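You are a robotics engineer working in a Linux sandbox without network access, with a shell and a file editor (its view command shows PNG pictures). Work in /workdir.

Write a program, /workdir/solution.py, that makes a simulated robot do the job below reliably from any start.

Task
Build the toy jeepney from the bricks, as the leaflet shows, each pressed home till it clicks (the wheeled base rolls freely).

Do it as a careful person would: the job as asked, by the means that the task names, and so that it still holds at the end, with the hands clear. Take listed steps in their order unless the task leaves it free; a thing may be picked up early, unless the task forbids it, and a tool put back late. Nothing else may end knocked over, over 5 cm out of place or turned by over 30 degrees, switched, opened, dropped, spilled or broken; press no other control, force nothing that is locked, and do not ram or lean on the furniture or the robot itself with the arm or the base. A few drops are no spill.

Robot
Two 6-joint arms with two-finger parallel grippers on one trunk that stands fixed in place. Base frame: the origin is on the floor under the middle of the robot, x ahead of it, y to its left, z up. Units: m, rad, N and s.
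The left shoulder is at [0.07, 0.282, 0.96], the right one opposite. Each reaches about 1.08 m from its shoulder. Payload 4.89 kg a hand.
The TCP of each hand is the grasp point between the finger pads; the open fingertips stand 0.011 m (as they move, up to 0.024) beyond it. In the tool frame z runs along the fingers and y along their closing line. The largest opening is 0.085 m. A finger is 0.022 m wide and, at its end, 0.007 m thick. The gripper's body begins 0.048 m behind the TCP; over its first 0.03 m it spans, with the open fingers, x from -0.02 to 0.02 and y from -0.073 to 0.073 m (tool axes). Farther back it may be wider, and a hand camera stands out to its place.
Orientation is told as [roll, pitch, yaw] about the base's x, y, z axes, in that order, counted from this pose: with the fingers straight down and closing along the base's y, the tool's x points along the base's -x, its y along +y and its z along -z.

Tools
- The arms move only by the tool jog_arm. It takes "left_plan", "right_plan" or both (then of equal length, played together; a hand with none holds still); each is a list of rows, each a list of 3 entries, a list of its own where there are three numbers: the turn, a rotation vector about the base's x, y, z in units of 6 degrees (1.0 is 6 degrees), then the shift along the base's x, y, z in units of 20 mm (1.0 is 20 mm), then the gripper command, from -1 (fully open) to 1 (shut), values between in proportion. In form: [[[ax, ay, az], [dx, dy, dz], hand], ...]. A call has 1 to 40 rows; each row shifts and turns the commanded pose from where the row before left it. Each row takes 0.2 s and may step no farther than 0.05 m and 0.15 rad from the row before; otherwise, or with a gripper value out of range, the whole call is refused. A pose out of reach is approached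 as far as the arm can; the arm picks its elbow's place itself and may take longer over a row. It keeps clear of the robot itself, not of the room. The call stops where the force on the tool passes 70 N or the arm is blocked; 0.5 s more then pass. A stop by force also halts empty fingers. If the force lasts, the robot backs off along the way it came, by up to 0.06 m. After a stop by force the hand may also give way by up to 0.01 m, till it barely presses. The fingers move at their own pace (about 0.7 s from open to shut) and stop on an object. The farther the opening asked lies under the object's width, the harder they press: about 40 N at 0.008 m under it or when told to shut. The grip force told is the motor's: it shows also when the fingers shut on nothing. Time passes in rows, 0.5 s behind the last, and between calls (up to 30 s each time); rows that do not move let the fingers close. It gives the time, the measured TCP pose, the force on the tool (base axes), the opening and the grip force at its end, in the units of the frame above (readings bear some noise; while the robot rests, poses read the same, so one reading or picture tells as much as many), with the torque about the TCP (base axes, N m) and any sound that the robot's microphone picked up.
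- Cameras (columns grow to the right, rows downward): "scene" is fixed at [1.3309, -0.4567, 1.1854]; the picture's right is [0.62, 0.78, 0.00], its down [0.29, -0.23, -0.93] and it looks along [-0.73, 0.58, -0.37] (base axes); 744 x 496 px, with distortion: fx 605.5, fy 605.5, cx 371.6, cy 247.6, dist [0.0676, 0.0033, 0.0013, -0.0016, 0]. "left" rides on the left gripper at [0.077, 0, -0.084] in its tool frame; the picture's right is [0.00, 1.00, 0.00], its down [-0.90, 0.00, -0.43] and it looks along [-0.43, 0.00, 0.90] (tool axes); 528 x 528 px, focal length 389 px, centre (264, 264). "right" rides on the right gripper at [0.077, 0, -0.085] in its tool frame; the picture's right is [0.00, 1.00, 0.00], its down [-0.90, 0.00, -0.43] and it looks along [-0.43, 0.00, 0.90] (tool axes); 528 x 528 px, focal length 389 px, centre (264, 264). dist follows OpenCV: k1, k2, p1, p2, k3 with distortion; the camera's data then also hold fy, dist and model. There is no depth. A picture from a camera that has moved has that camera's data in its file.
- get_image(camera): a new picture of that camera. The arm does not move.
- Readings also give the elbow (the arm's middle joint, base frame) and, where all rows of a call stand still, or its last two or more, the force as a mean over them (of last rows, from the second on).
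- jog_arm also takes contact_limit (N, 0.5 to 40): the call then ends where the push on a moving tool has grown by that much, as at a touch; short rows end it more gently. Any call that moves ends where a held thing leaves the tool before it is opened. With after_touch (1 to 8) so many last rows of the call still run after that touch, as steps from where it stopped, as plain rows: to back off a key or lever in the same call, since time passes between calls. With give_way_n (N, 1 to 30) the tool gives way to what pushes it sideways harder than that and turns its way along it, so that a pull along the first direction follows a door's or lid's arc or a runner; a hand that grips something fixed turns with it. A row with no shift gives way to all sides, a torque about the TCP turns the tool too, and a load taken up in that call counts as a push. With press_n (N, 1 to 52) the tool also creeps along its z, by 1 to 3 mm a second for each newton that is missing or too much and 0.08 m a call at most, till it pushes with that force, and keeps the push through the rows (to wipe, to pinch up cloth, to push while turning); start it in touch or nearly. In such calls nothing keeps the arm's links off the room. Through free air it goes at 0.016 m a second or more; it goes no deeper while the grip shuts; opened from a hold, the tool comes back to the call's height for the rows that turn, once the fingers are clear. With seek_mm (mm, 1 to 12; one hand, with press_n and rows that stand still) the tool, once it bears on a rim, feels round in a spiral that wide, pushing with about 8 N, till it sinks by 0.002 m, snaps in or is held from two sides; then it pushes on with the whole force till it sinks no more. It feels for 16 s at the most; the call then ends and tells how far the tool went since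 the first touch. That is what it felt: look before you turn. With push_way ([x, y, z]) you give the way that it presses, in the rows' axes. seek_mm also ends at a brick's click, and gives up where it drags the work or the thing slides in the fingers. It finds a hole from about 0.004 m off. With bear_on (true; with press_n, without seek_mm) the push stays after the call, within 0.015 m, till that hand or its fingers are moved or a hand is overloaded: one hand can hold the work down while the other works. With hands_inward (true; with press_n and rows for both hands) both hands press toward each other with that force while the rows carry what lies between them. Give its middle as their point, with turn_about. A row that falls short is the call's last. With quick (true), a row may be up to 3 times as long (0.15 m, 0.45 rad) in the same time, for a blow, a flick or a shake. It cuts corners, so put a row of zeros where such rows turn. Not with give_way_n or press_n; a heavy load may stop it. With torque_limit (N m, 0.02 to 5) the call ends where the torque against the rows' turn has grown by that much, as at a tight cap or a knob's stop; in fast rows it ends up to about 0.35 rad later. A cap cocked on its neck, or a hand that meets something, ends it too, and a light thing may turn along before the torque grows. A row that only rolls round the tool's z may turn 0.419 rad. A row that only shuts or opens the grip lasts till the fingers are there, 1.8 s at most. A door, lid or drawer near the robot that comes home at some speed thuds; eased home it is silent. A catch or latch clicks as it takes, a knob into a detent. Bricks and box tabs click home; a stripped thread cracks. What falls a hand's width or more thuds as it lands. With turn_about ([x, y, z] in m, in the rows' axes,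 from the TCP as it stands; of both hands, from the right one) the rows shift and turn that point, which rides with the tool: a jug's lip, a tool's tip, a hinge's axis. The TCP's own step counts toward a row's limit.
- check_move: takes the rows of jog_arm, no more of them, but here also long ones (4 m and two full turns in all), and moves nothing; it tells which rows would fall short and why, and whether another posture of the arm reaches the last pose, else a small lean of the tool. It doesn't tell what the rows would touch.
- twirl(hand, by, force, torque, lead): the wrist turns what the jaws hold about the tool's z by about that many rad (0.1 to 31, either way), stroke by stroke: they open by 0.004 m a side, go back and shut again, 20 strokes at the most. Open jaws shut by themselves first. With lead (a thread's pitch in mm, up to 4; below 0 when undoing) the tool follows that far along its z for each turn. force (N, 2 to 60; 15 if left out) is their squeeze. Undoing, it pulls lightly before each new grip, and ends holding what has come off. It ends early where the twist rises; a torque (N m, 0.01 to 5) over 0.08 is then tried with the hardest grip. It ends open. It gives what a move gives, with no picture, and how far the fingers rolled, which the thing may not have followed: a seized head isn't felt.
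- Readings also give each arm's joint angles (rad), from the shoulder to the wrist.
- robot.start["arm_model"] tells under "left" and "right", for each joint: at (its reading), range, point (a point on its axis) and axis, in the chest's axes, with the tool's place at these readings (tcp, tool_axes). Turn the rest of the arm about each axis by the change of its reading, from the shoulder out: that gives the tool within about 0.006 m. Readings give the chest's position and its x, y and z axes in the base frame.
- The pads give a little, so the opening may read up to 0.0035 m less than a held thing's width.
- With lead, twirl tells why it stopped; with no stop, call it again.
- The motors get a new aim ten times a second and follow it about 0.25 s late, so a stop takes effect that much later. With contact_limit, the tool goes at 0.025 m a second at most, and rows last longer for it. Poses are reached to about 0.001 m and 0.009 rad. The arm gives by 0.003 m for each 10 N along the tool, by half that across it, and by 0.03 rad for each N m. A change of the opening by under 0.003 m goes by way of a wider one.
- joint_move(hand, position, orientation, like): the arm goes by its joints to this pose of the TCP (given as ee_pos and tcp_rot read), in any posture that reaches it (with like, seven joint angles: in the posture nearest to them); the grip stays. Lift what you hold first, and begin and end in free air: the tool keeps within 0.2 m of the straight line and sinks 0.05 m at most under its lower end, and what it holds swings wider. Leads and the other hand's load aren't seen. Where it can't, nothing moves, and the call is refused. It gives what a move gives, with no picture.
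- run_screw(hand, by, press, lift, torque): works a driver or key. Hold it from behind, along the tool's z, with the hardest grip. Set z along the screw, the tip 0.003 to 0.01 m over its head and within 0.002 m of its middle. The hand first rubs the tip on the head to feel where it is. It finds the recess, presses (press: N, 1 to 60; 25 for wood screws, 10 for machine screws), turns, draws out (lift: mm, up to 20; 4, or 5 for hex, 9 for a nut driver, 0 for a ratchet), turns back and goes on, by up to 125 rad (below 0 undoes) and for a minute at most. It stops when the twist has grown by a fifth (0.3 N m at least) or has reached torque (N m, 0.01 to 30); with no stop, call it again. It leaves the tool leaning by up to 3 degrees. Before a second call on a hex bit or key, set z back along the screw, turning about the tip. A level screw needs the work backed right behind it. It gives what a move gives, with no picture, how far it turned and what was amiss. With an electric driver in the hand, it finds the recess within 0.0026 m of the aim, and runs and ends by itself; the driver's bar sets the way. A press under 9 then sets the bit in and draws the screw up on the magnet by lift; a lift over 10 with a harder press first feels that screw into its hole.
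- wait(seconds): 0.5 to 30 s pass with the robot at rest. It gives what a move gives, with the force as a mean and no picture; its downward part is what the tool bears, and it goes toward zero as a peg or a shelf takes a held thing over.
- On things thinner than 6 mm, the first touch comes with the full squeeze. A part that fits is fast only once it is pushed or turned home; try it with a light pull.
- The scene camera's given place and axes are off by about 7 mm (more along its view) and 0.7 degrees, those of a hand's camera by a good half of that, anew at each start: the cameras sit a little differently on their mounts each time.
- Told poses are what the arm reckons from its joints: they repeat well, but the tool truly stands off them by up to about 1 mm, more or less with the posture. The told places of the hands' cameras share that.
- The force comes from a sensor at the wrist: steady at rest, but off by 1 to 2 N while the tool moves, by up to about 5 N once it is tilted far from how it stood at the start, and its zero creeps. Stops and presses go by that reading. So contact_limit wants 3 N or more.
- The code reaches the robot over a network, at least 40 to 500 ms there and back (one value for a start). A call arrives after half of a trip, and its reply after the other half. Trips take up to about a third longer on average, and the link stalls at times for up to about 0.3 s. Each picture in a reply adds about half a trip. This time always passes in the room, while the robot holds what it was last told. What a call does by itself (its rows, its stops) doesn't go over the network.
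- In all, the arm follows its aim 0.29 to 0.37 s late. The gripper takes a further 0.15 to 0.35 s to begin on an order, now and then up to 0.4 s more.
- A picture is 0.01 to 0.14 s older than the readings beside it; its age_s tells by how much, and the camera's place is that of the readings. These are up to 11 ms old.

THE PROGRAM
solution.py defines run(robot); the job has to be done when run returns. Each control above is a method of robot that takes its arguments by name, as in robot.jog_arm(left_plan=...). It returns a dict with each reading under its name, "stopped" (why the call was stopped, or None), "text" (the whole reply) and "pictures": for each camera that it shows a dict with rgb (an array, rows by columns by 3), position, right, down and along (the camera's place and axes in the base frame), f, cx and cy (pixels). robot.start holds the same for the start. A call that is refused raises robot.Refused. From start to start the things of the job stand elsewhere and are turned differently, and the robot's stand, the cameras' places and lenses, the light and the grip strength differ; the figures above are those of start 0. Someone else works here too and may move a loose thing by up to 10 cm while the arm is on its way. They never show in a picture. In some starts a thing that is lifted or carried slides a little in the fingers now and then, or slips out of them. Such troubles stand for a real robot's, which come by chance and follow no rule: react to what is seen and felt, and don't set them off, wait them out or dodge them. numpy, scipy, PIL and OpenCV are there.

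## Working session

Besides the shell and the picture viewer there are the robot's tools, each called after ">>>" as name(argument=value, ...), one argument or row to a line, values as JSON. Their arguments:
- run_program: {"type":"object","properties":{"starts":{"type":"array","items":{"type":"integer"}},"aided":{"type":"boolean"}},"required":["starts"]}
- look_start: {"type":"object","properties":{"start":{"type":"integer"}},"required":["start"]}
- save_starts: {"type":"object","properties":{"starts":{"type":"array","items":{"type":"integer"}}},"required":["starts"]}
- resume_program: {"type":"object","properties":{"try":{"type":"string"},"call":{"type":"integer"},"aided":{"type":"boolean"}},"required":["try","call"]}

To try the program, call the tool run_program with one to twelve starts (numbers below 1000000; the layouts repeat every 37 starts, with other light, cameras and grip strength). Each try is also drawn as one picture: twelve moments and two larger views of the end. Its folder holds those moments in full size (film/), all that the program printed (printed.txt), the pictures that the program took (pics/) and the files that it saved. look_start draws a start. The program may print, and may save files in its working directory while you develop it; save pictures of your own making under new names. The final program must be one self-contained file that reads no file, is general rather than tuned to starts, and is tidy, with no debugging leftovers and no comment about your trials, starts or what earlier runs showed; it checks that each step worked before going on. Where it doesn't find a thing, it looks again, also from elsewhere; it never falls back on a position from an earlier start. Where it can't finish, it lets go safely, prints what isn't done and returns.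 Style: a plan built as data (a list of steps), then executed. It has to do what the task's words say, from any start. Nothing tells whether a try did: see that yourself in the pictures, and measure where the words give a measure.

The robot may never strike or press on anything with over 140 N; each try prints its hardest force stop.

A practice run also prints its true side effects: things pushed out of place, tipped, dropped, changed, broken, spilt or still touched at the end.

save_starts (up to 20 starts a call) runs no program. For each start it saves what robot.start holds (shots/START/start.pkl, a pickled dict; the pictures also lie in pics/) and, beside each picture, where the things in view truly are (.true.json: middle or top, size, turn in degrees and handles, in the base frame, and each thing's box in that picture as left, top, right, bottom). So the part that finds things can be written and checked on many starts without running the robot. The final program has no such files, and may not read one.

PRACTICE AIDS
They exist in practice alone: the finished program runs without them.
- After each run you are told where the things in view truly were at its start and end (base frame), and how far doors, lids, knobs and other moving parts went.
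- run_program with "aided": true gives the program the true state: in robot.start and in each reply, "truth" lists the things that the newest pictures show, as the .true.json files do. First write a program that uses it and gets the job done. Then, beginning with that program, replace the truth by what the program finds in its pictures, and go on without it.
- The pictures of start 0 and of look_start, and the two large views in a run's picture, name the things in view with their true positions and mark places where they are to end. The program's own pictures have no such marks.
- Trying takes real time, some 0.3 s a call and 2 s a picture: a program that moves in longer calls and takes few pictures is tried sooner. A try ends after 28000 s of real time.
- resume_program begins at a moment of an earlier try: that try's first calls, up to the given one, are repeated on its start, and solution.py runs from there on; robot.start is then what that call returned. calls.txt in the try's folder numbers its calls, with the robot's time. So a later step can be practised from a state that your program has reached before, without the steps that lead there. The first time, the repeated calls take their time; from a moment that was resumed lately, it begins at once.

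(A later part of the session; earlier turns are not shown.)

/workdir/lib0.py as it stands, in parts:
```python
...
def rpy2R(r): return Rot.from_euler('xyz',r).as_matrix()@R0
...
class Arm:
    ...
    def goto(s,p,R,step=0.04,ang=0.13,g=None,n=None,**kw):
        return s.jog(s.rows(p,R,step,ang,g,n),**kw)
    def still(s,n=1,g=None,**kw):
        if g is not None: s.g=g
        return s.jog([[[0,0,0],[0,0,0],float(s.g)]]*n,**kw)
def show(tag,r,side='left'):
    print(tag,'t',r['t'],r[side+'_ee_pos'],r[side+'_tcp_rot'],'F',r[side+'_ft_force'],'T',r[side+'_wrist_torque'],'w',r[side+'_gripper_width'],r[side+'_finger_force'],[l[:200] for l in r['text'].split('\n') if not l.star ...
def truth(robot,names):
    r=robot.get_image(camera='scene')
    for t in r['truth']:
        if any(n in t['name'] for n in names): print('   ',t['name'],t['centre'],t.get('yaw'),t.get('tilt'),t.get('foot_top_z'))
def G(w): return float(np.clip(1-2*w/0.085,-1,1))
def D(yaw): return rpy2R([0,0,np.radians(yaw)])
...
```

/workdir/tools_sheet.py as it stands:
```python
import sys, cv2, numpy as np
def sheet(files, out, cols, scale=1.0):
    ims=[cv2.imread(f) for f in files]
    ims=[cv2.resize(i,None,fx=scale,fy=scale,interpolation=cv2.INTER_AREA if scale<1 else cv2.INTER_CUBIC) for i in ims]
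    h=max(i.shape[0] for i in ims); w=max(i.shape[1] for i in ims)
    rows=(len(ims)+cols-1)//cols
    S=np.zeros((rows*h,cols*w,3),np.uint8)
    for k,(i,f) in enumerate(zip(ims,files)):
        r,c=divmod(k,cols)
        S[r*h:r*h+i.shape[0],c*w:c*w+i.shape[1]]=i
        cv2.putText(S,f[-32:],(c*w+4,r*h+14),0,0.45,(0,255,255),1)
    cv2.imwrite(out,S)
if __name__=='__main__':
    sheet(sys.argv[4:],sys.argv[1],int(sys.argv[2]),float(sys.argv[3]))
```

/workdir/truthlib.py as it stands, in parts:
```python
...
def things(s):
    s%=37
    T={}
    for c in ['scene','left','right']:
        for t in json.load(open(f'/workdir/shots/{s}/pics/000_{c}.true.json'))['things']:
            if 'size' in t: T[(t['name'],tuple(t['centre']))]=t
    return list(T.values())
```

View /workdir/viz/a.png

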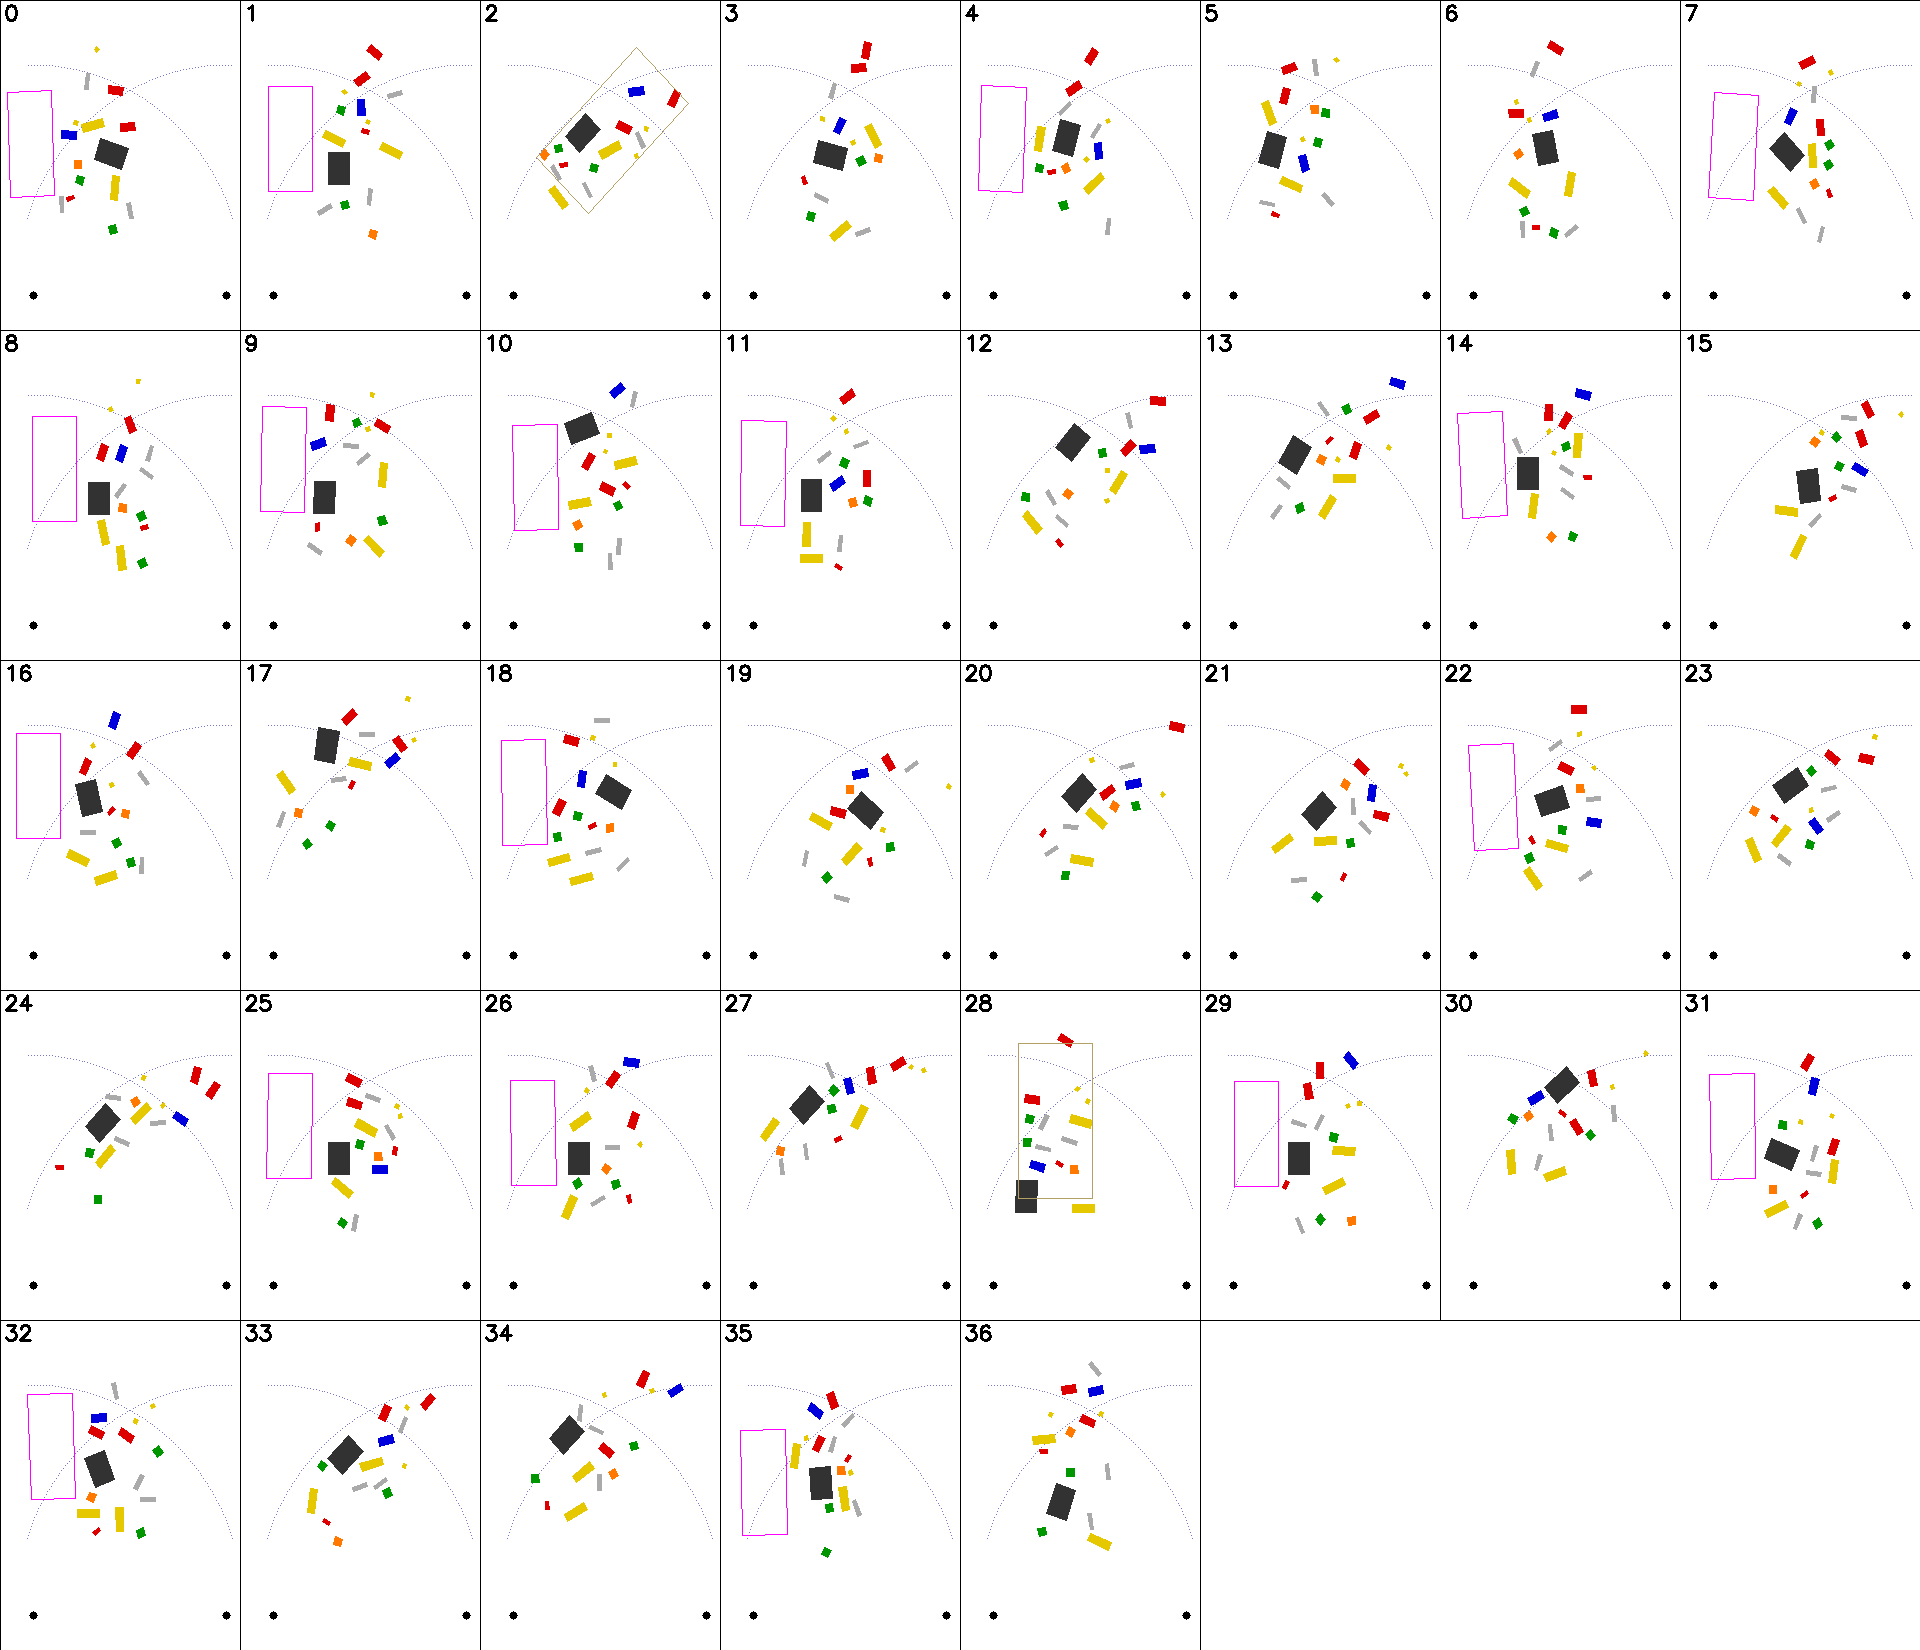

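```bash
cd /workdir
python3 - <<'E'
import pickle,numpy as np
from lib0 import *
for s in range(0,37,3):
    d=pickle.load(open(f'shots/{s}/start.pkl','rb'))
    o=[]
    for a in ('left','right'):
        p=d['pictures'][a]; R=rpy2R(d[a+'_tcp_rot'])
        o.append((p['f'],p['cx'],p['cy'],p.get('dist'),p['rgb'].shape[:2],np.round(R.T@(p['position']-d[a+'_ee_pos']),4).tolist(),np.round(R.T@p['along'],3).tolist()))
    print(s,o,d['chest position'],d['arm_model']['left']['point'][0])
E
cat lib0.py > solution.py; cat >> solution.py <<'E'
def look(cam,tgt,up):
    a=np.array(tgt)-cam; a/=np.linalg.norm(a)
    d=np.array(up,float); d-=a*(d@a); d/=np.linalg.norm(d); r=np.cross(d,a)
    C=np.array([[0,1,0],[-0.9028,0,-0.43],[-0.43,0,0.9028]]).T
    R=Rot.from_matrix(np.c_[r,d,a]@C.T).as_matrix()
    return cam-R@[0.077,0,-0.085],R
def run(robot):
    L=Arm(robot,'left'); Rr=Arm(robot,'right')
    L.goto([0.55,0.12,1.08],D(90))
    p,R=look(np.array([0.55,-0.16,1.12]),[0.55,0.12,1.12],[0,0,1])
    Rr.goto([0.55,-0.15,1.08],D(90))
    show('r',Rr.goto(p,R),'right')
    for w in (0.085,0.04,0.016):
        show('w',L.still(2,g=G(w))); robot.get_image(camera='right'); robot.get_image(camera='left')
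    L.goto([0.55,0.12,1.08],D(0)); robot.get_image(camera='right')
    for w in (0.0,0.01,0.02,0.03,0.05,0.06,0.07,0.08):
        print(w,L.still(1,g=G(w))['left_gripper_width'])
E
```

```text
0 [(389.1, 264.0, 264.0, None, (528, 528), [0.0768, -0.0001, -0.0834], [-0.43, 0.001, 0.903]), (389.1, 264.0, 264.0, None, (528, 528), [0.0774, -0.0005, -0.0833], [-0.43, 0.001, 0.903])] [-0.0001, -0.0001, 0.96] [0.06, 0.42, 0.0]
3 [(389.1, 264.0, 264.0, None, (528, 528), [0.0765, 0.0002, -0.0834], [-0.431, 0.0, 0.902]), (389.1, 264.0, 264.0, None, (528, 528), [0.0773, -0.0006, -0.0833], [-0.432, 0.001, 0.902])] [0.0001, 0.0, 0.96] [0.06, 0.42, 0.0]
6 [(389.1, 264.0, 264.0, None, (528, 528), [0.0768, 0.0004, -0.0834], [-0.43, -0.001, 0.903]), (389.1, 264.0, 264.0, None, (528, 528), [0.077, -0.0008, -0.0834], [-0.43, -0.002, 0.903])] [-0.0001, -0.0002, 0.96] [0.06, 0.42, 0.0]
9 [(389.1, 264.0, 264.0, None, (528, 528), [0.0769, -0.0002, -0.0836], [-0.43, -0.0, 0.903]), (389.1, 264.0, 264.0, None, (528, 528), [0.0773, 0.0004, -0.0836], [-0.43, -0.0, 0.903])] [-0.0, 0.0, 0.96] [0.06, 0.42, 0.0]
12 [(389.1, 264.0, 264.0, None, (528, 528), [0.0768, 0.0002, -0.0839], [-0.432, 0.002, 0.902]), (389.1, 264.0, 264.0, None, (528, 528), [0.0768, -0.0006, -0.0837], [-0.43, 0.001, 0.903])] [0.0, 0.0, 0.96] [0.06, 0.42, 0.0]
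15 [(389.1, 264.0, 264.0, None, (528, 528), [0.0774, 0.0, -0.0833], [-0.43, -0.0, 0.903]), (389.1, 264.0, 264.0, None, (528, 528), [0.0762, 0.0001, -0.0833], [-0.43, -0.0, 0.903])] [-0.0001, -0.0, 0.96] [0.06, 0.42, 0.0]
18 [(389.1, 264.0, 264.0, None, (528, 528), [0.0768, -0.0002, -0.0834], [-0.432, 0.0, 0.902]), (389.1, 264.0, 264.0, None, (528, 528), [0.0773, 0.0004, -0.0833], [-0.432, -0.0, 0.902])] [-0.0001, 0.0, 0.9599] [0.06, 0.42, 0.0]
21 [(389.1, 264.0, 264.0, None, (528, 528), [0.0777, 0.0003, -0.0834], [-0.432, -0.001, 0.902]), (389.1, 264.0, 264.0, None, (528, 528), [0.0766, -0.0, -0.0831], [-0.432, 0.0, 0.902])] [-0.0001, -0.0, 0.96] [0.06, 0.42, 0.0]
24 [(389.1, 264.0, 264.0, None, (528, 528), [0.077, -0.0003, -0.0832], [-0.43, -0.002, 0.903]), (389.1, 264.0, 264.0, None, (528, 528), [0.0772, 0.0007, -0.0833], [-0.43, -0.002, 0.903])] [-0.0001, 0.0002, 0.96] [0.06, 0.42, 0.0]
27 [(389.1, 264.0, 264.0, None, (528, 528), [0.0765, 0.0002, -0.0839], [-0.43, 0.001, 0.903]), (389.1, 264.0, 264.0, None, (528, 528), [0.0774, -0.0002, -0.0832], [-0.431, 0.001, 0.902])] [-0.0001, 0.0, 0.9601] [0.06, 0.42, 0.0]
30 [(389.1, 264.0, 264.0, None, (528, 528), [0.0768, -0.0004, -0.0836], [-0.432, 0.0, 0.902]), (389.1, 264.0, 264.0, None, (528, 528), [0.0766, 0.001, -0.084], [-0.431, 0.0, 0.903])] [-0.0, 0.0, 0.9599] [0.06, 0.42, 0.0]
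33 [(389.1, 264.0, 264.0, None, (528, 528), [0.0768, 0.0003, -0.0831], [-0.43, 0.0, 0.903]), (389.1, 264.0, 264.0, None, (528, 528), [0.0766, -0.0008, -0.083], [-0.43, 0.0, 0.903])] [-0.0, 0.0, 0.9599] [0.06, 0.42, 0.0]
36 [(389.1, 264.0, 264.0, None, (528, 528), [0.0768, -0.0006, -0.0833], [-0.431, -0.001, 0.902]), (389.1, 264.0, 264.0, None, (528, 528), [0.0773, 0.0006, -0.0831], [-0.431, -0.001, 0.902])] [0.0, 0.0001, 0.96] [0.06, 0.42, 0.0]
```

>>> run_program(
  starts=[0],
)

```text
start 0: the program ran to its end; ended at 30 s after 22 calls; force stops 0; side effects: none; picture: runs/007_start0/film.png
truly, at the start (base frame, m): dark grey wheeled base middle [0.624, 0.081, 0.747], turned 71.0 degrees; red two-by-four brick middle [0.731, 0.01, 0.741], turned 92.0 degrees; red two-by-four brick middle [0.878, 0.062, 0.741], turned -94.0 degrees; blue two-by-four brick middle [0.699, 0.265, 0.741], turned -92.0 degrees; green two-by-two brick middle [0.519, 0.217, 0.741], turned -17.0 degrees; yellow round brick middle [0.749, 0.234, 0.741], turned -106.0 degrees; yellow round brick middle [1.042, 0.145, 0.732], turned 131.0 degrees; green two-by-two sloped brick middle [0.322, 0.073, 0.732], turned 105.0 degrees; white one-by-four window frame middle [0.913, 0.185, 0.75], turned 175.0 degrees; white one-by-four window frame middle [0.397, 0.0, 0.75], turned 13.0 degrees; white one-by-four window frame middle [0.423, 0.296, 0.75], turned -179.0 degrees; yellow two-by-six building plate middle [0.489, 0.064, 0.734], turned -5.0 degrees; yellow two-by-six building plate middle [0.738, 0.16, 0.734], turned 106.0 degrees; orange two-by-two brick middle [0.583, 0.227, 0.741], turned 90.0 degrees; red one-by-two brick middle [0.447, 0.258, 0.741],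 turned 108.0 degrees; jeepney leaflet middle [0.664, 0.431, 0.853], turned 2.0 degrees
truly, at the end (base frame, m): dark grey wheeled base middle [0.624, 0.081, 0.747], turned 71.0 degrees; red two-by-four brick middle [0.731, 0.01, 0.741], turned 92.0 degrees; red two-by-four brick middle [0.878, 0.062, 0.741], turned -94.0 degrees; blue two-by-four brick middle [0.699, 0.265, 0.741], turned -92.0 degrees; green two-by-two brick middle [0.519, 0.217, 0.741], turned -17.0 degrees; yellow round brick middle [0.749, 0.234, 0.741], turned -106.0 degrees; yellow round brick middle [1.042, 0.145, 0.732], turned 131.0 degrees; green two-by-two sloped brick middle [0.322, 0.073, 0.732], turned 105.0 degrees; white one-by-four window frame middle [0.913, 0.185, 0.75], turned 175.0 degrees; white one-by-four window frame middle [0.397, 0.0, 0.75], turned 13.0 degrees; white one-by-four window frame middle [0.423, 0.296, 0.75], turned -179.0 degrees; yellow two-by-six building plate middle [0.489, 0.064, 0.734], turned -5.0 degrees; yellow two-by-six building plate middle [0.738, 0.16, 0.734], turned 106.0 degrees; orange two-by-two brick middle [0.583, 0.227, 0.741], turned 90.0 degrees; red one-by-two brick middle [0.447, 0.258, 0.741], turned 108.0 degrees; toy wheel middle [0.602, 0.14, 0.743], turned to -0.0 degrees (shut 0.0, open 360.0)
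truly, parts that move: toy wheel turns from 0 (shut) to 360 (open) degrees: -0 at the start, -0 to -0 on the way, -0 at the end
r t 9.4 [0.5511, -0.05, 1.153] [0.004, -1.127, 1.567] F [0.1, 0.0, 0.7] T [-0.12, -0.02, -0.03] w 0.0853 0.0 []
w t 10.6 [0.55, 0.12, 1.0805] [-0.002, -0.003, 1.569] F [0.3, 0.9, 0.6] T [-0.12, 0.04, 0.0] w 0.0853 0.1 []
w t 12.7 [0.55, 0.12, 1.0805] [-0.002, -0.003, 1.569] F [0.1, 0.7, 0.5] T [-0.1, 0.01, 0.01] w 0.0403 0.0 []
w t 14.7 [0.55, 0.12, 1.0805] [-0.002, -0.003, 1.569] F [0.1, 1.5, 1.2] T [-0.21, 0.01, 0.01] w 0.0165 0.1 []
0.0 0.0
0.01 0.0099
0.02 0.02
0.03 0.0299
0.05 0.0499
0.06 0.06
0.07 0.0699
0.08 0.08
```

```bash
cd /workdir; d=$(ls -d runs/* | tail -1); python3 tools_sheet.py viz/a.png 3 1.2 $(ls $d/pics/*right.png | tail -n +2) $(ls $d/pics/*left.png | tail -n 2)
```

```text
(no output)
```

View /workdir/viz/a.png

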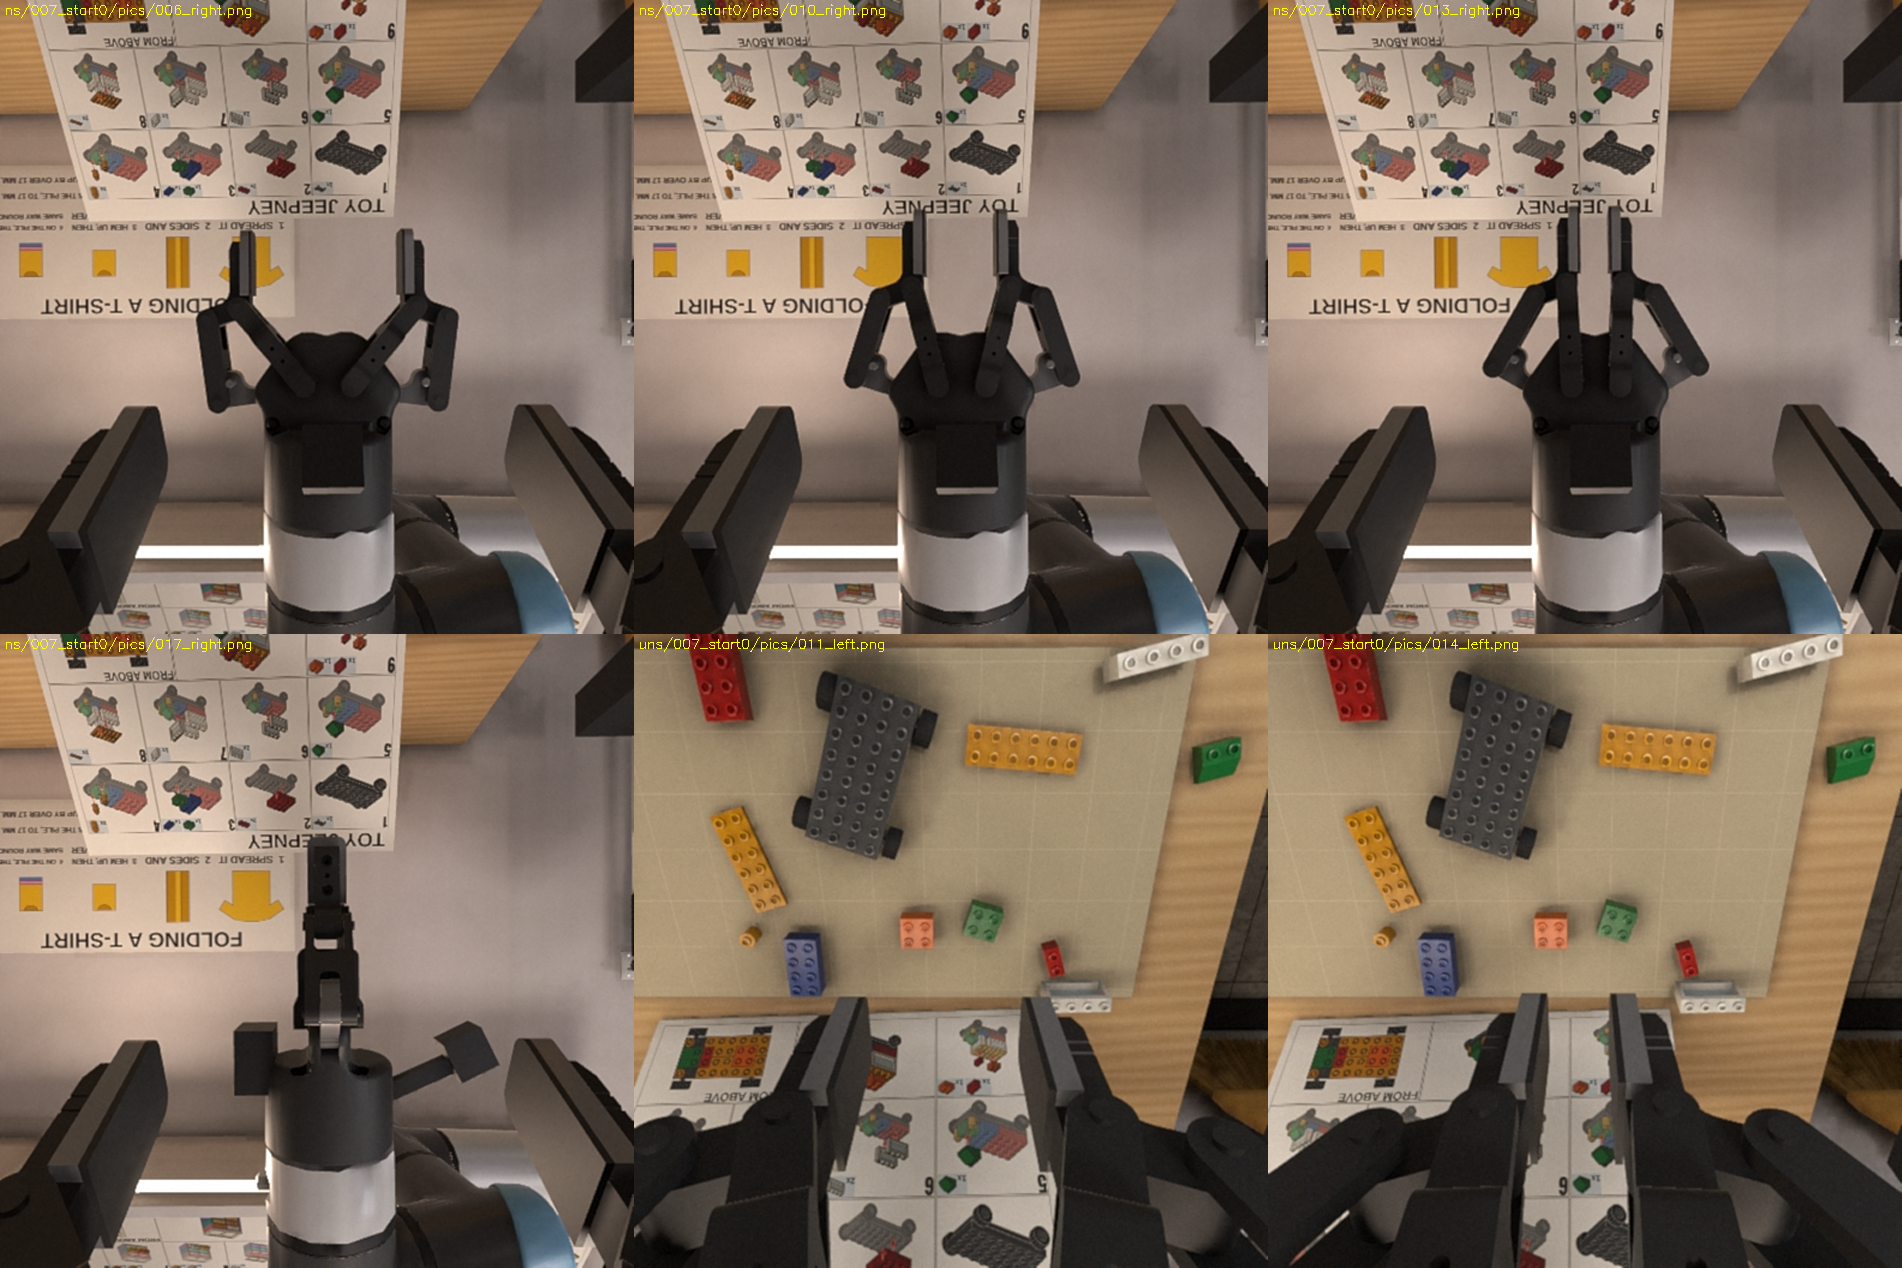

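```bash
cd /workdir; python3 - <<'E'
import cv2,json,numpy as np
from lib0 import *
out=[]
for n,yaw in (('006',90),('013',90),('017',0)):
    im=cv2.imread(f'runs/007_start0/pics/{n}_right.png'); c=json.load(open(f'runs/007_start0/pics/{n}_right.json'))
    a,b=np.meshgrid(np.arange(-110,110,0.35),np.arange(-160,40,0.35))
    P=np.stack([0.55+a/1e3,0.12+0*a-(0.011 if yaw else 0),1.0805-b/1e3],-1)-c['position']
    z=P@c['along']; u=P@c['right']/z*c['f']+263.5; v=P@c['down']/z*c['f']+263.5
    o=cv2.remap(im,u.astype('f4'),v.astype('f4'),cv2.INTER_CUBIC); o=(255*(o/255.)**0.6).astype('u1')
    for k in range(-100,101,10):
        x=int((k+110)/.35); cv2.line(o,(x,0),(x,600),(0,255,255) if k%50==0 else (0,150,0),1)
    for k in range(-150,40,10):
        y=int((k+160)/.35); cv2.line(o,(0,y),(700,y),(0,255,255) if k%50==0 else (0,150,0),1)
    out.append(o)
cv2.imwrite('viz/a.png',np.hstack(out))
E
```

```text
(no output)
```

View /workdir/viz/a.png

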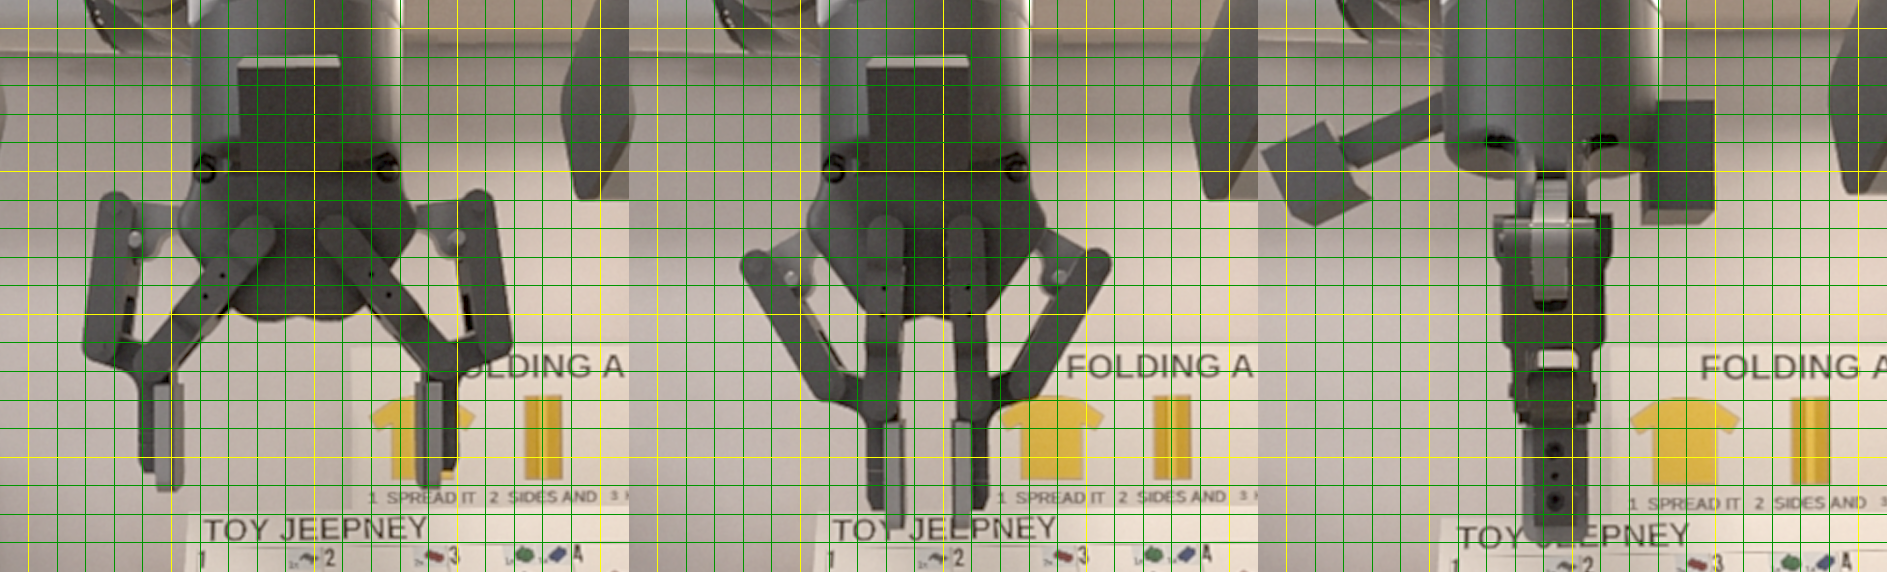

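```bash
cd /workdir
mkdir -p src; cat > src/00_head.py <<'E'
"""Builds the toy jeepney from the loose bricks, in the order of the leaflet.

The hand cameras find every part by fitting a model of its edges to the
pictures.  Each part is gripped, measured again in the hand, set on its studs
and pressed until it clicks.  All lengths are in metres, all poses are 4x4
matrices in the robot's base frame.
"""
import itertools
from dataclasses import dataclass, field

import cv2
import numpy as np
from scipy import ndimage
from scipy.spatial.transform import Rotation

TABLE_Z = 0.720
MAT_SIZE = np.array([0.62, 0.32, 0.009])
MAT_Z = TABLE_Z + MAT_SIZE[2]
PITCH = 0.016
BRICK_H = 0.0192
PLATE_H = 0.0064
STUD_H = 0.004
DECK_H = 0.032


class Trouble(Exception):
    """A step did not work out as it was planned."""


# ---------------------------------------------------------------- geometry

def unit(v):
    return v / np.maximum(np.linalg.norm(v, axis=-1, keepdims=True), 1e-12)


def pose(position=(0, 0, 0), rotvec=(0, 0, 0)):
    T = np.eye(4)
    T[:3, :3] = Rotation.from_rotvec(rotvec).as_matrix()
    T[:3, 3] = position
    return T


def flat(x, y, z=0.0, yaw=0.0):
    return pose((x, y, z), (0, 0, yaw))


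def inverse(T):
    out = np.eye(4)
    out[:3, :3] = T[:3, :3].T
    out[:3, 3] = -T[:3, :3].T @ T[:3, 3]
    return out


def apply(T, points):
    return np.asarray(points) @ T[:3, :3].T + T[:3, 3]


def shifted(T, shift):
    out = T.copy()
    out[:3, 3] += shift
    return out


def turned(T, rotvec):
    """T turned about its own origin, by a rotation given in the outer frame."""
    out = T.copy()
    out[:3, :3] = Rotation.from_rotvec(rotvec).as_matrix() @ T[:3, :3]
    return out


def rotvec_of(R):
    return Rotation.from_matrix(R[:3, :3]).as_rotvec()


def turn_between(a, b):
    """The shortest rotation vector that takes direction a to direction b."""
    axis = np.cross(a, b)
    return unit(axis) * np.arctan2(np.linalg.norm(axis), np.dot(a, b))


def wrap(angle):
    return (angle + np.pi) % (2 * np.pi) - np.pi


def yaw_of(T):
    return np.arctan2(T[1, 0], T[0, 0])


def tilt_of(T):
    return np.arccos(np.clip(T[2, 2], -1, 1))


def box_distance(points, T, half):
    """Signed distance of points from the box with middle T and these half sizes."""
    q = np.abs((points - T[:3, 3]) @ T[:3, :3]) - half
    return np.linalg.norm(np.maximum(q, 0), axis=-1) + np.minimum(q.max(axis=-1), 0)


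E
cat > src/40_arm.py <<'E'
# ---------------------------------------------------------------- arms

DOWN = pose(rotvec=(0, np.pi, 0))
UPPER_ARM, FOREARM, WRIST_SIDE, WRIST_LINK, HAND_LENGTH = 0.425, 0.392, 0.134, 0.100, 0.242
MAX_OPENING = 0.085
ROLL_LIMIT = 2.95


def hand_down(position, yaw=0.0):
    return flat(*position, yaw) @ DOWN


def tip_length(opening):
    """How far the fingertips stand beyond the TCP: they swing forward as they close."""
    return np.sqrt(0.0575 ** 2 - (opening / 2 - 0.0055) ** 2) - 0.033


def finger_boxes(opening):
    """The fingers as boxes (low corner, high corner) in the tool frame."""
    tip, boxes = tip_length(opening), []
    for width, thick, near, far in ((0.011, 0.007, 0.0, 0.007), (0.011, 0.0135, 0.006, 0.038),
                                    (0.015, 0.030, 0.038, 0.058)):
        for side in (1, -1):
            y = sorted((side * opening / 2, side * (opening / 2 + thick)))
            boxes.append(((-width, y[0], tip - far), (width, y[1], tip - near)))
    return boxes


BODY_BOXES = [((-0.020, -0.073, -0.093), (0.020, 0.073, -0.046)),
              ((-0.058, -0.038, -0.130), (0.040, 0.038, -0.082)),
              ((0.040, -0.020, -0.122), (0.103, 0.020, -0.080))]


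def box_surface(low, high, spacing):
    axes = [np.linspace(a, b, int(np.ceil((b - a) / spacing)) + 1) for a, b in zip(low, high)]
    grid = np.stack(np.meshgrid(*axes), -1).reshape(-1, 3)
    return grid[(np.isclose(grid, low) | np.isclose(grid, high)).any(axis=1)]


BODY_POINTS = np.vstack([box_surface(*box, 0.02) for box in BODY_BOXES])


def finger_points(opening):
    return np.vstack([box_surface(*box, spacing) for box, spacing in
                      zip(finger_boxes(opening), (0.004, 0.004, 0.007, 0.007, 0.011, 0.011))])


class Kinematics:
    """Closed-form posture of one arm (elbow up) for a pose of its tool."""

    def __init__(self, start, side):
        self.sign = 1 if side == "left" else -1
        self.origin = np.add(start["chest position"], start["arm_model"][side]["point"][0])

    def solve(self, T):
        """Whether T is reached, the arm's stretch, the wrist's roll, and balls round the links."""
        z = T[:3, 2]
        wrist = T[:3, 3] - HAND_LENGTH * z - self.origin
        radius = max(np.hypot(*wrist[:2]), WRIST_SIDE + 1e-6)
        heading = np.arctan2(wrist[1], wrist[0]) + self.sign * np.arcsin(WRIST_SIDE / radius)
        out = np.array([np.cos(heading), np.sin(heading), 0])
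        across = np.array([-out[1], out[0], 0])
        link = unit(np.cross(z, across))
        knuckle = wrist - WRIST_LINK * link
        reach, height = knuckle @ out, knuckle[2]
        stretch = np.hypot(reach, height)
        roll = np.arctan2(link @ T[:3, 1], -link @ T[:3, 0])
        reached = 0.30 < stretch < 0.811 and abs(z @ across) < 0.9 and abs(roll) < ROLL_LIMIT
        lift = np.arccos(np.clip((UPPER_ARM ** 2 + stretch ** 2 - FOREARM ** 2)
                                 / (2 * UPPER_ARM * stretch), -1, 1)) + np.arctan2(height, reach)
        elbow = UPPER_ARM * (np.cos(lift) * out + [0, 0, np.sin(lift)])
        forearm_end = reach * out + [0, 0, height]
        links = ((elbow, forearm_end, 0.055), (forearm_end, knuckle, 0.065), (knuckle, wrist, 0.062),
                 (wrist, wrist + 0.12 * z, 0.046))
        balls = np.array([[*(self.origin + a + t * (b - a)), r]
                          for a, b, r in links for t in np.linspace(0.2, 1, 5)])
        return reached, stretch, roll, balls


E
cat > lib1.py <<'E'
E
python3 - <<'E'
import pickle,numpy as np
exec(open('/workdir/src/00_head.py').read()); exec(open('/workdir/src/40_arm.py').read())
for s in (0,5,28):
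    d=pickle.load(open(f'/workdir/shots/{s}/start.pkl','rb'))
    for a in ('left','right'):
        k=Kinematics(d,a); r=k.solve(hand_down(d[a+'_ee_pos']))
        q=d[a+'_joint angles']; print(r[:3],np.sqrt(.425**2+.392**2+2*.425*.392*np.cos(q[3])),q[6])
print(Kinematics(d,'left').solve(hand_down([0.5996, 0.1501, 1.0505],1.571))[:3], tip_length(.085),tip_length(0),len(BODY_POINTS),len(finger_points(.03)))
E
```

```text
(np.True_, np.float64(0.5119049263639103), np.float64(0.07259135857856605)) 0.5113791772056616 -0.072
(np.True_, np.float64(0.5870899080496258), np.float64(0.20105138283810067)) 0.5866989578013331 0.201
(np.True_, np.float64(0.5077256423261748), np.float64(0.023630335200022726)) 0.5081936775714566 -0.023
(np.True_, np.float64(0.5991200115373251), np.float64(0.3924933769542433)) 0.5990455942792369 0.393
(np.True_, np.float64(0.5493168975734684), np.float64(0.558050248496352)) 0.5491995127660216 -0.559
(np.True_, np.float64(0.6001858046370995), np.float64(0.4737096430384893)) 0.5998769801847702 0.473
(np.True_, np.float64(0.5906154782864369), np.float64(-1.8107048685472868)) 0.011014202253363622 0.02423635208501674 244 360
```

```bash
cd /workdir; cat >> src/40_arm.py <<'E'
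    def path(self, a, b, step=0.04, turn=0.13):
        """Poses on the straight line from a to b; the wrist rolls the way its range allows."""
        roll_a, roll_b = self.solve(a)[2], self.solve(b)[2]
        swing = turn_between(a[:3, 2], b[:3, 2])
        count = max(1, int(np.ceil(np.linalg.norm(b[:3, 3] - a[:3, 3]) / step)))
        while True:
            poses = [a]
            for t in np.arange(1, count) / count:
                T = shifted(turned(a, t * swing), t * (b[:3, 3] - a[:3, 3]))
                roll = wrap(roll_a + t * (roll_b - roll_a) - self.solve(T)[2])
                poses.append(T @ pose(rotvec=(0, 0, roll)))
            poses.append(b)
            widest = max(np.linalg.norm(rotvec_of(q @ p.T)) for p, q in itertools.pairwise(
                T[:3, :3] for T in poses))
            if widest <= turn or count > 200:
                return poses[1:]
            count = max(count + 1, int(count * widest / turn))


E
python3 - <<'E'
s=open('/workdir/src/40_arm.py').read()
s=s.replace("return reached, stretch, roll, balls\n\n\n","return reached, stretch, roll, balls\n\n")
open('/workdir/src/40_arm.py','w').write(s)
E
cat > src/45_hand.py <<'E'
class Hand:
    """One arm with its gripper and camera; keeps track of the pose it was last told."""

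    def __init__(self, robot, side):
        self.robot, self.side = robot, side
        self.arm = Kinematics(robot.start, side)
        self.reading = robot.start
        self.aim = self.pose
        self.opening = MAX_OPENING
        self.mount = np.eye(4)
        self.clicks = 0

    def read(self, name):
        return np.array(self.reading[f"{self.side}_{name}"], float)

    @property
    def pose(self):
        T = pose(self.read("ee_pos"))
        T[:3, :3] = Rotation.from_euler("xyz", self.read("tcp_rot")).as_matrix()
        return T @ DOWN

    @property
    def width(self):
        return float(self.read("gripper_width"))

    @property
    def force(self):
        has_mean = f"{self.side}_mean force" in self.reading
        return self.read("mean force" if has_mean else "ft_force")

    def follow(self, poses, opening=None, **options):
        """Takes the tool through the poses, one a row; returns why it stopped short, or None."""
        if opening is not None:
            self.opening = float(np.clip(opening, 0, MAX_OPENING))
        grip = 1 - 2 * self.opening / MAX_OPENING
        for first in range(0, len(poses), 40):
            chain = [self.aim] + list(poses[first:first + 40])
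            rows = [[(rotvec_of(b @ inverse(a)) / np.radians(6)).tolist(),
                     ((b[:3, 3] - a[:3, 3]) / 0.02).tolist(), grip] for a, b in itertools.pairwise(chain)]
            self.reading = self.robot.jog_arm(**{f"{self.side}_plan": rows}, **options)
            self.clicks += any("click" in line for line in self.reading["text"].splitlines()
                               if line.startswith("heard"))
            self.aim = chain[-1]
            if self.reading["stopped"]:
                self.aim = self.pose
                return self.reading["stopped"]
        return None

    def line(self, T, step=0.04, **options):
        return self.follow(self.arm.path(self.aim, T, step), **options)

    def rest(self, rows=1, **options):
        return self.follow([self.aim] * rows, **options)


E
cat > dev_survey.py <<'E'
import pickle
SURVEY = [("left", (0.40, 0.22, 1.10), 0), ("left", (0.62, 0.30, 1.10), -20), ("left", (0.80, 0.22, 1.08), -30), ("left", (0.62, 0.05, 1.10), 60),
          ("right", (0.40, -0.08, 1.10), 0), ("right", (0.60, -0.22, 1.10), 10), ("right", (0.82, -0.20, 1.08), 10), ("right", (0.62, -0.02, 1.10), 70)]
PARK={'left':(0.40,0.45,1.12),'right':(0.40,-0.45,1.12)}
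def run(robot):
    H={s:Hand(robot,s) for s in ('left','right')}
    data=[]
    def snap(h,tag):
        r=robot.get_image(camera=h.side)
        p=dict(r['pictures'][h.side]); p['rgb']=cv2.imencode('.png',p['rgb'])[1]
        data.append(dict(tag=tag,side=h.side,pic=p,tool=h.pose,width=h.width,truth=r.get('truth'),keys=list(r.keys())))
        return r
    for h in H.values():
        h.line(hand_down([*h.aim[:2,3],1.11]))
    H['right'].line(hand_down(PARK['right']))
    for side in ('left','right'):
        h=H[side]
        for s,p,y in SURVEY:
            if s==side:
                r=h.line(hand_down(p,np.radians(y)))
                if r: print(r)
                snap(h,'survey')
        h.line(hand_down(PARK[side]))
    truth={}
    for d in data:
        for t in d['truth']:
            if 'size' in t: truth[t['name'],tuple(t['centre'])]=t
    for t in truth.values():
        if t['size'][0]>0.2: print(t)
    pickle.dump(data,open('data.pkl','wb'))
E
cat src/00_head.py src/40_arm.py src/45_hand.py dev_survey.py > solution.py
```

```text
(no output)
```

>>> run_program(
  starts=[2,27],
  aided=true,
)

```text
start 2: the program ran to its end; ended at 36 s after 21 calls; force stops 0; side effects: none; picture: runs/008_start2/film.png
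truly, at the start (base frame, m): dark grey wheeled base middle [0.708, 0.118, 0.747], turned 135.0 degrees; red two-by-four brick middle [0.73, -0.06, 0.741], turned 62.0 degrees; red two-by-four brick middle [0.845, -0.279, 0.741], turned -27.0 degrees; blue two-by-four brick middle [0.874, -0.115, 0.741], turned 97.0 degrees; green two-by-two brick middle [0.646, 0.224, 0.741], turned 97.0 degrees; yellow round brick middle [0.725, -0.158, 0.741], turned 78.0 degrees; yellow round brick middle [0.616, -0.115, 0.741], turned -71.0 degrees; green two-by-two sloped brick middle [0.568, 0.068, 0.741], turned -106.0 degrees; white one-by-four window frame middle [0.68, -0.131, 0.75], turned -154.0 degrees; white one-by-four window frame middle [0.549, 0.236, 0.75], turned 32.0 degrees; white one-by-four window frame middle [0.48, 0.097, 0.75], turned -151.0 degrees; yellow two-by-six building plate middle [0.449, 0.224, 0.725], turned -142.0 degrees; yellow two-by-six building plate middle [0.64, -0.001, 0.734], turned 117.0 degrees; orange two-by-two brick middle [0.622, 0.285, 0.741], turned -137.0 degrees; red one-by-two brick middle [0.579, 0.201, 0.741], turned 99.0 degrees; beige project board middle [0.718, -0.011, 0.724], turned -45.0 degrees
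truly, at the end (base frame, m): dark grey wheeled base middle [0.708, 0.118, 0.747], turned 135.0 degrees; red two-by-four brick middle [0.73, -0.06, 0.741], turned 62.0 degrees; red two-by-four brick middle [0.845, -0.279, 0.741], turned -27.0 degrees; blue two-by-four brick middle [0.874, -0.115, 0.741], turned 97.0 degrees; green two-by-two brick middle [0.646, 0.224, 0.741], turned 97.0 degrees; yellow round brick middle [0.725, -0.158, 0.741], turned 78.0 degrees; yellow round brick middle [0.616, -0.115, 0.741], turned -71.0 degrees; green two-by-two sloped brick middle [0.568, 0.068, 0.741], turned -106.0 degrees; white one-by-four window frame middle [0.68, -0.131, 0.75], turned -154.0 degrees; white one-by-four window frame middle [0.549, 0.236, 0.75], turned 32.0 degrees; white one-by-four window frame middle [0.48, 0.097, 0.75], turned -151.0 degrees; yellow two-by-six building plate middle [0.449, 0.224, 0.725], turned -142.0 degrees; yellow two-by-six building plate middle [0.64, -0.001, 0.734], turned 117.0 degrees; orange two-by-two brick middle [0.622, 0.285, 0.741], turned -137.0 degrees; red one-by-two brick middle [0.579, 0.201, 0.741], turned 99.0 degrees
truly, parts that move: toy wheel turns from 0 (shut) to 360 (open) degrees: 0 at the start, 0 to 0 on the way, 0 at the end
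{'name': 'jeepney leaflet', 'centre': [0.941, 0.165, 0.853], 'size': [0.42, 0.193, 0.265], 'yaw': -44.0, 'tilt': 0, 'foot_top_z': [0.72, 0.985]}
{'name': 'beige project board', 'centre': [0.718, -0.011, 0.724], 'size': [0.62, 0.32, 0.009], 'yaw': -45.0, 'tilt': 0, 'foot_top_z': [0.72, 0.729]}

start 27: the program ran to its end; ended at 34 s after 21 calls; force stops 0; side effects: none; picture: runs/008_start27/film.png
truly, at the start (base frame, m): dark grey wheeled base middle [0.779, 0.188, 0.747], turned 135.0 degrees; red two-by-four brick middle [0.898, -0.092, 0.741], turned 11.0 degrees; red two-by-four brick middle [0.945, -0.21, 0.741], turned 121.0 degrees; blue two-by-four brick middle [0.856, 0.003, 0.741], turned 16.0 degrees; green two-by-two brick middle [0.765, 0.079, 0.741], turned -169.0 degrees; yellow round brick middle [0.932, -0.266, 0.728], turned -134.0 degrees; yellow round brick middle [0.919, -0.32, 0.732], turned -155.0 degrees; green two-by-two sloped brick middle [0.838, 0.07, 0.741], turned -134.0 degrees; white one-by-four window frame middle [0.918, 0.087, 0.75], turned 23.0 degrees; white one-by-four window frame middle [0.533, 0.296, 0.732], turned -174.0 degrees; white one-by-four window frame middle [0.593, 0.191, 0.75], turned -173.0 degrees; yellow two-by-six building plate middle [0.682, 0.349, 0.734], turned -38.0 degrees; yellow two-by-six building plate middle [0.732, -0.042, 0.734], turned -30.0 degrees; orange two-by-two brick middle [0.596, 0.302, 0.741], turned 82.0 degrees; red one-by-two brick middle [0.643, 0.051, 0.741], turned 113.0 degrees; toy wheel middle [0.716, 0.195, 0.743], turned to 0.0 degrees (shut 0.0, open 360.0)
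truly, at the end (base frame, m): dark grey wheeled base middle [0.779, 0.188, 0.747], turned 135.0 degrees; red two-by-four brick middle [0.898, -0.092, 0.741], turned 11.0 degrees; red two-by-four brick middle [0.945, -0.21, 0.741], turned 121.0 degrees; blue two-by-four brick middle [0.856, 0.003, 0.741], turned 16.0 degrees; green two-by-two brick middle [0.765, 0.079, 0.741], turned -169.0 degrees; yellow round brick middle [0.932, -0.266, 0.728], turned -134.0 degrees; yellow round brick middle [0.919, -0.32, 0.732], turned -155.0 degrees; green two-by-two sloped brick middle [0.838, 0.07, 0.741], turned -134.0 degrees; white one-by-four window frame middle [0.918, 0.087, 0.75], turned 23.0 degrees; white one-by-four window frame middle [0.533, 0.296, 0.732], turned -174.0 degrees; white one-by-four window frame middle [0.593, 0.191, 0.75], turned -173.0 degrees; yellow two-by-six building plate middle [0.682, 0.349, 0.734], turned -38.0 degrees; yellow two-by-six building plate middle [0.732, -0.042, 0.734], turned -30.0 degrees; orange two-by-two brick middle [0.596, 0.302, 0.741], turned 82.0 degrees; red one-by-two brick middle [0.643, 0.051, 0.741], turned 113.0 degrees
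truly, parts that move: toy wheel turns from 0 (shut) to 360 (open) degrees: 0 at the start, 0 to 0 on the way, 0 at the end
{'name': 'beige project board', 'centre': [0.788, 0.06, 0.724], 'size': [0.62, 0.32, 0.009], 'yaw': -45.0, 'tilt': 0, 'foot_top_z': [0.72, 0.729]}
```

```bash
cd /workdir; d=$(ls -d runs/* | tail -1); ls $d; python3 tools_sheet.py viz/a.png 4 0.9 $(ls $d/pics/*t.png | tail -n +3)
```

```text
calls.txt
data.pkl
film
film.png
pics
printed.txt
solution.py
```

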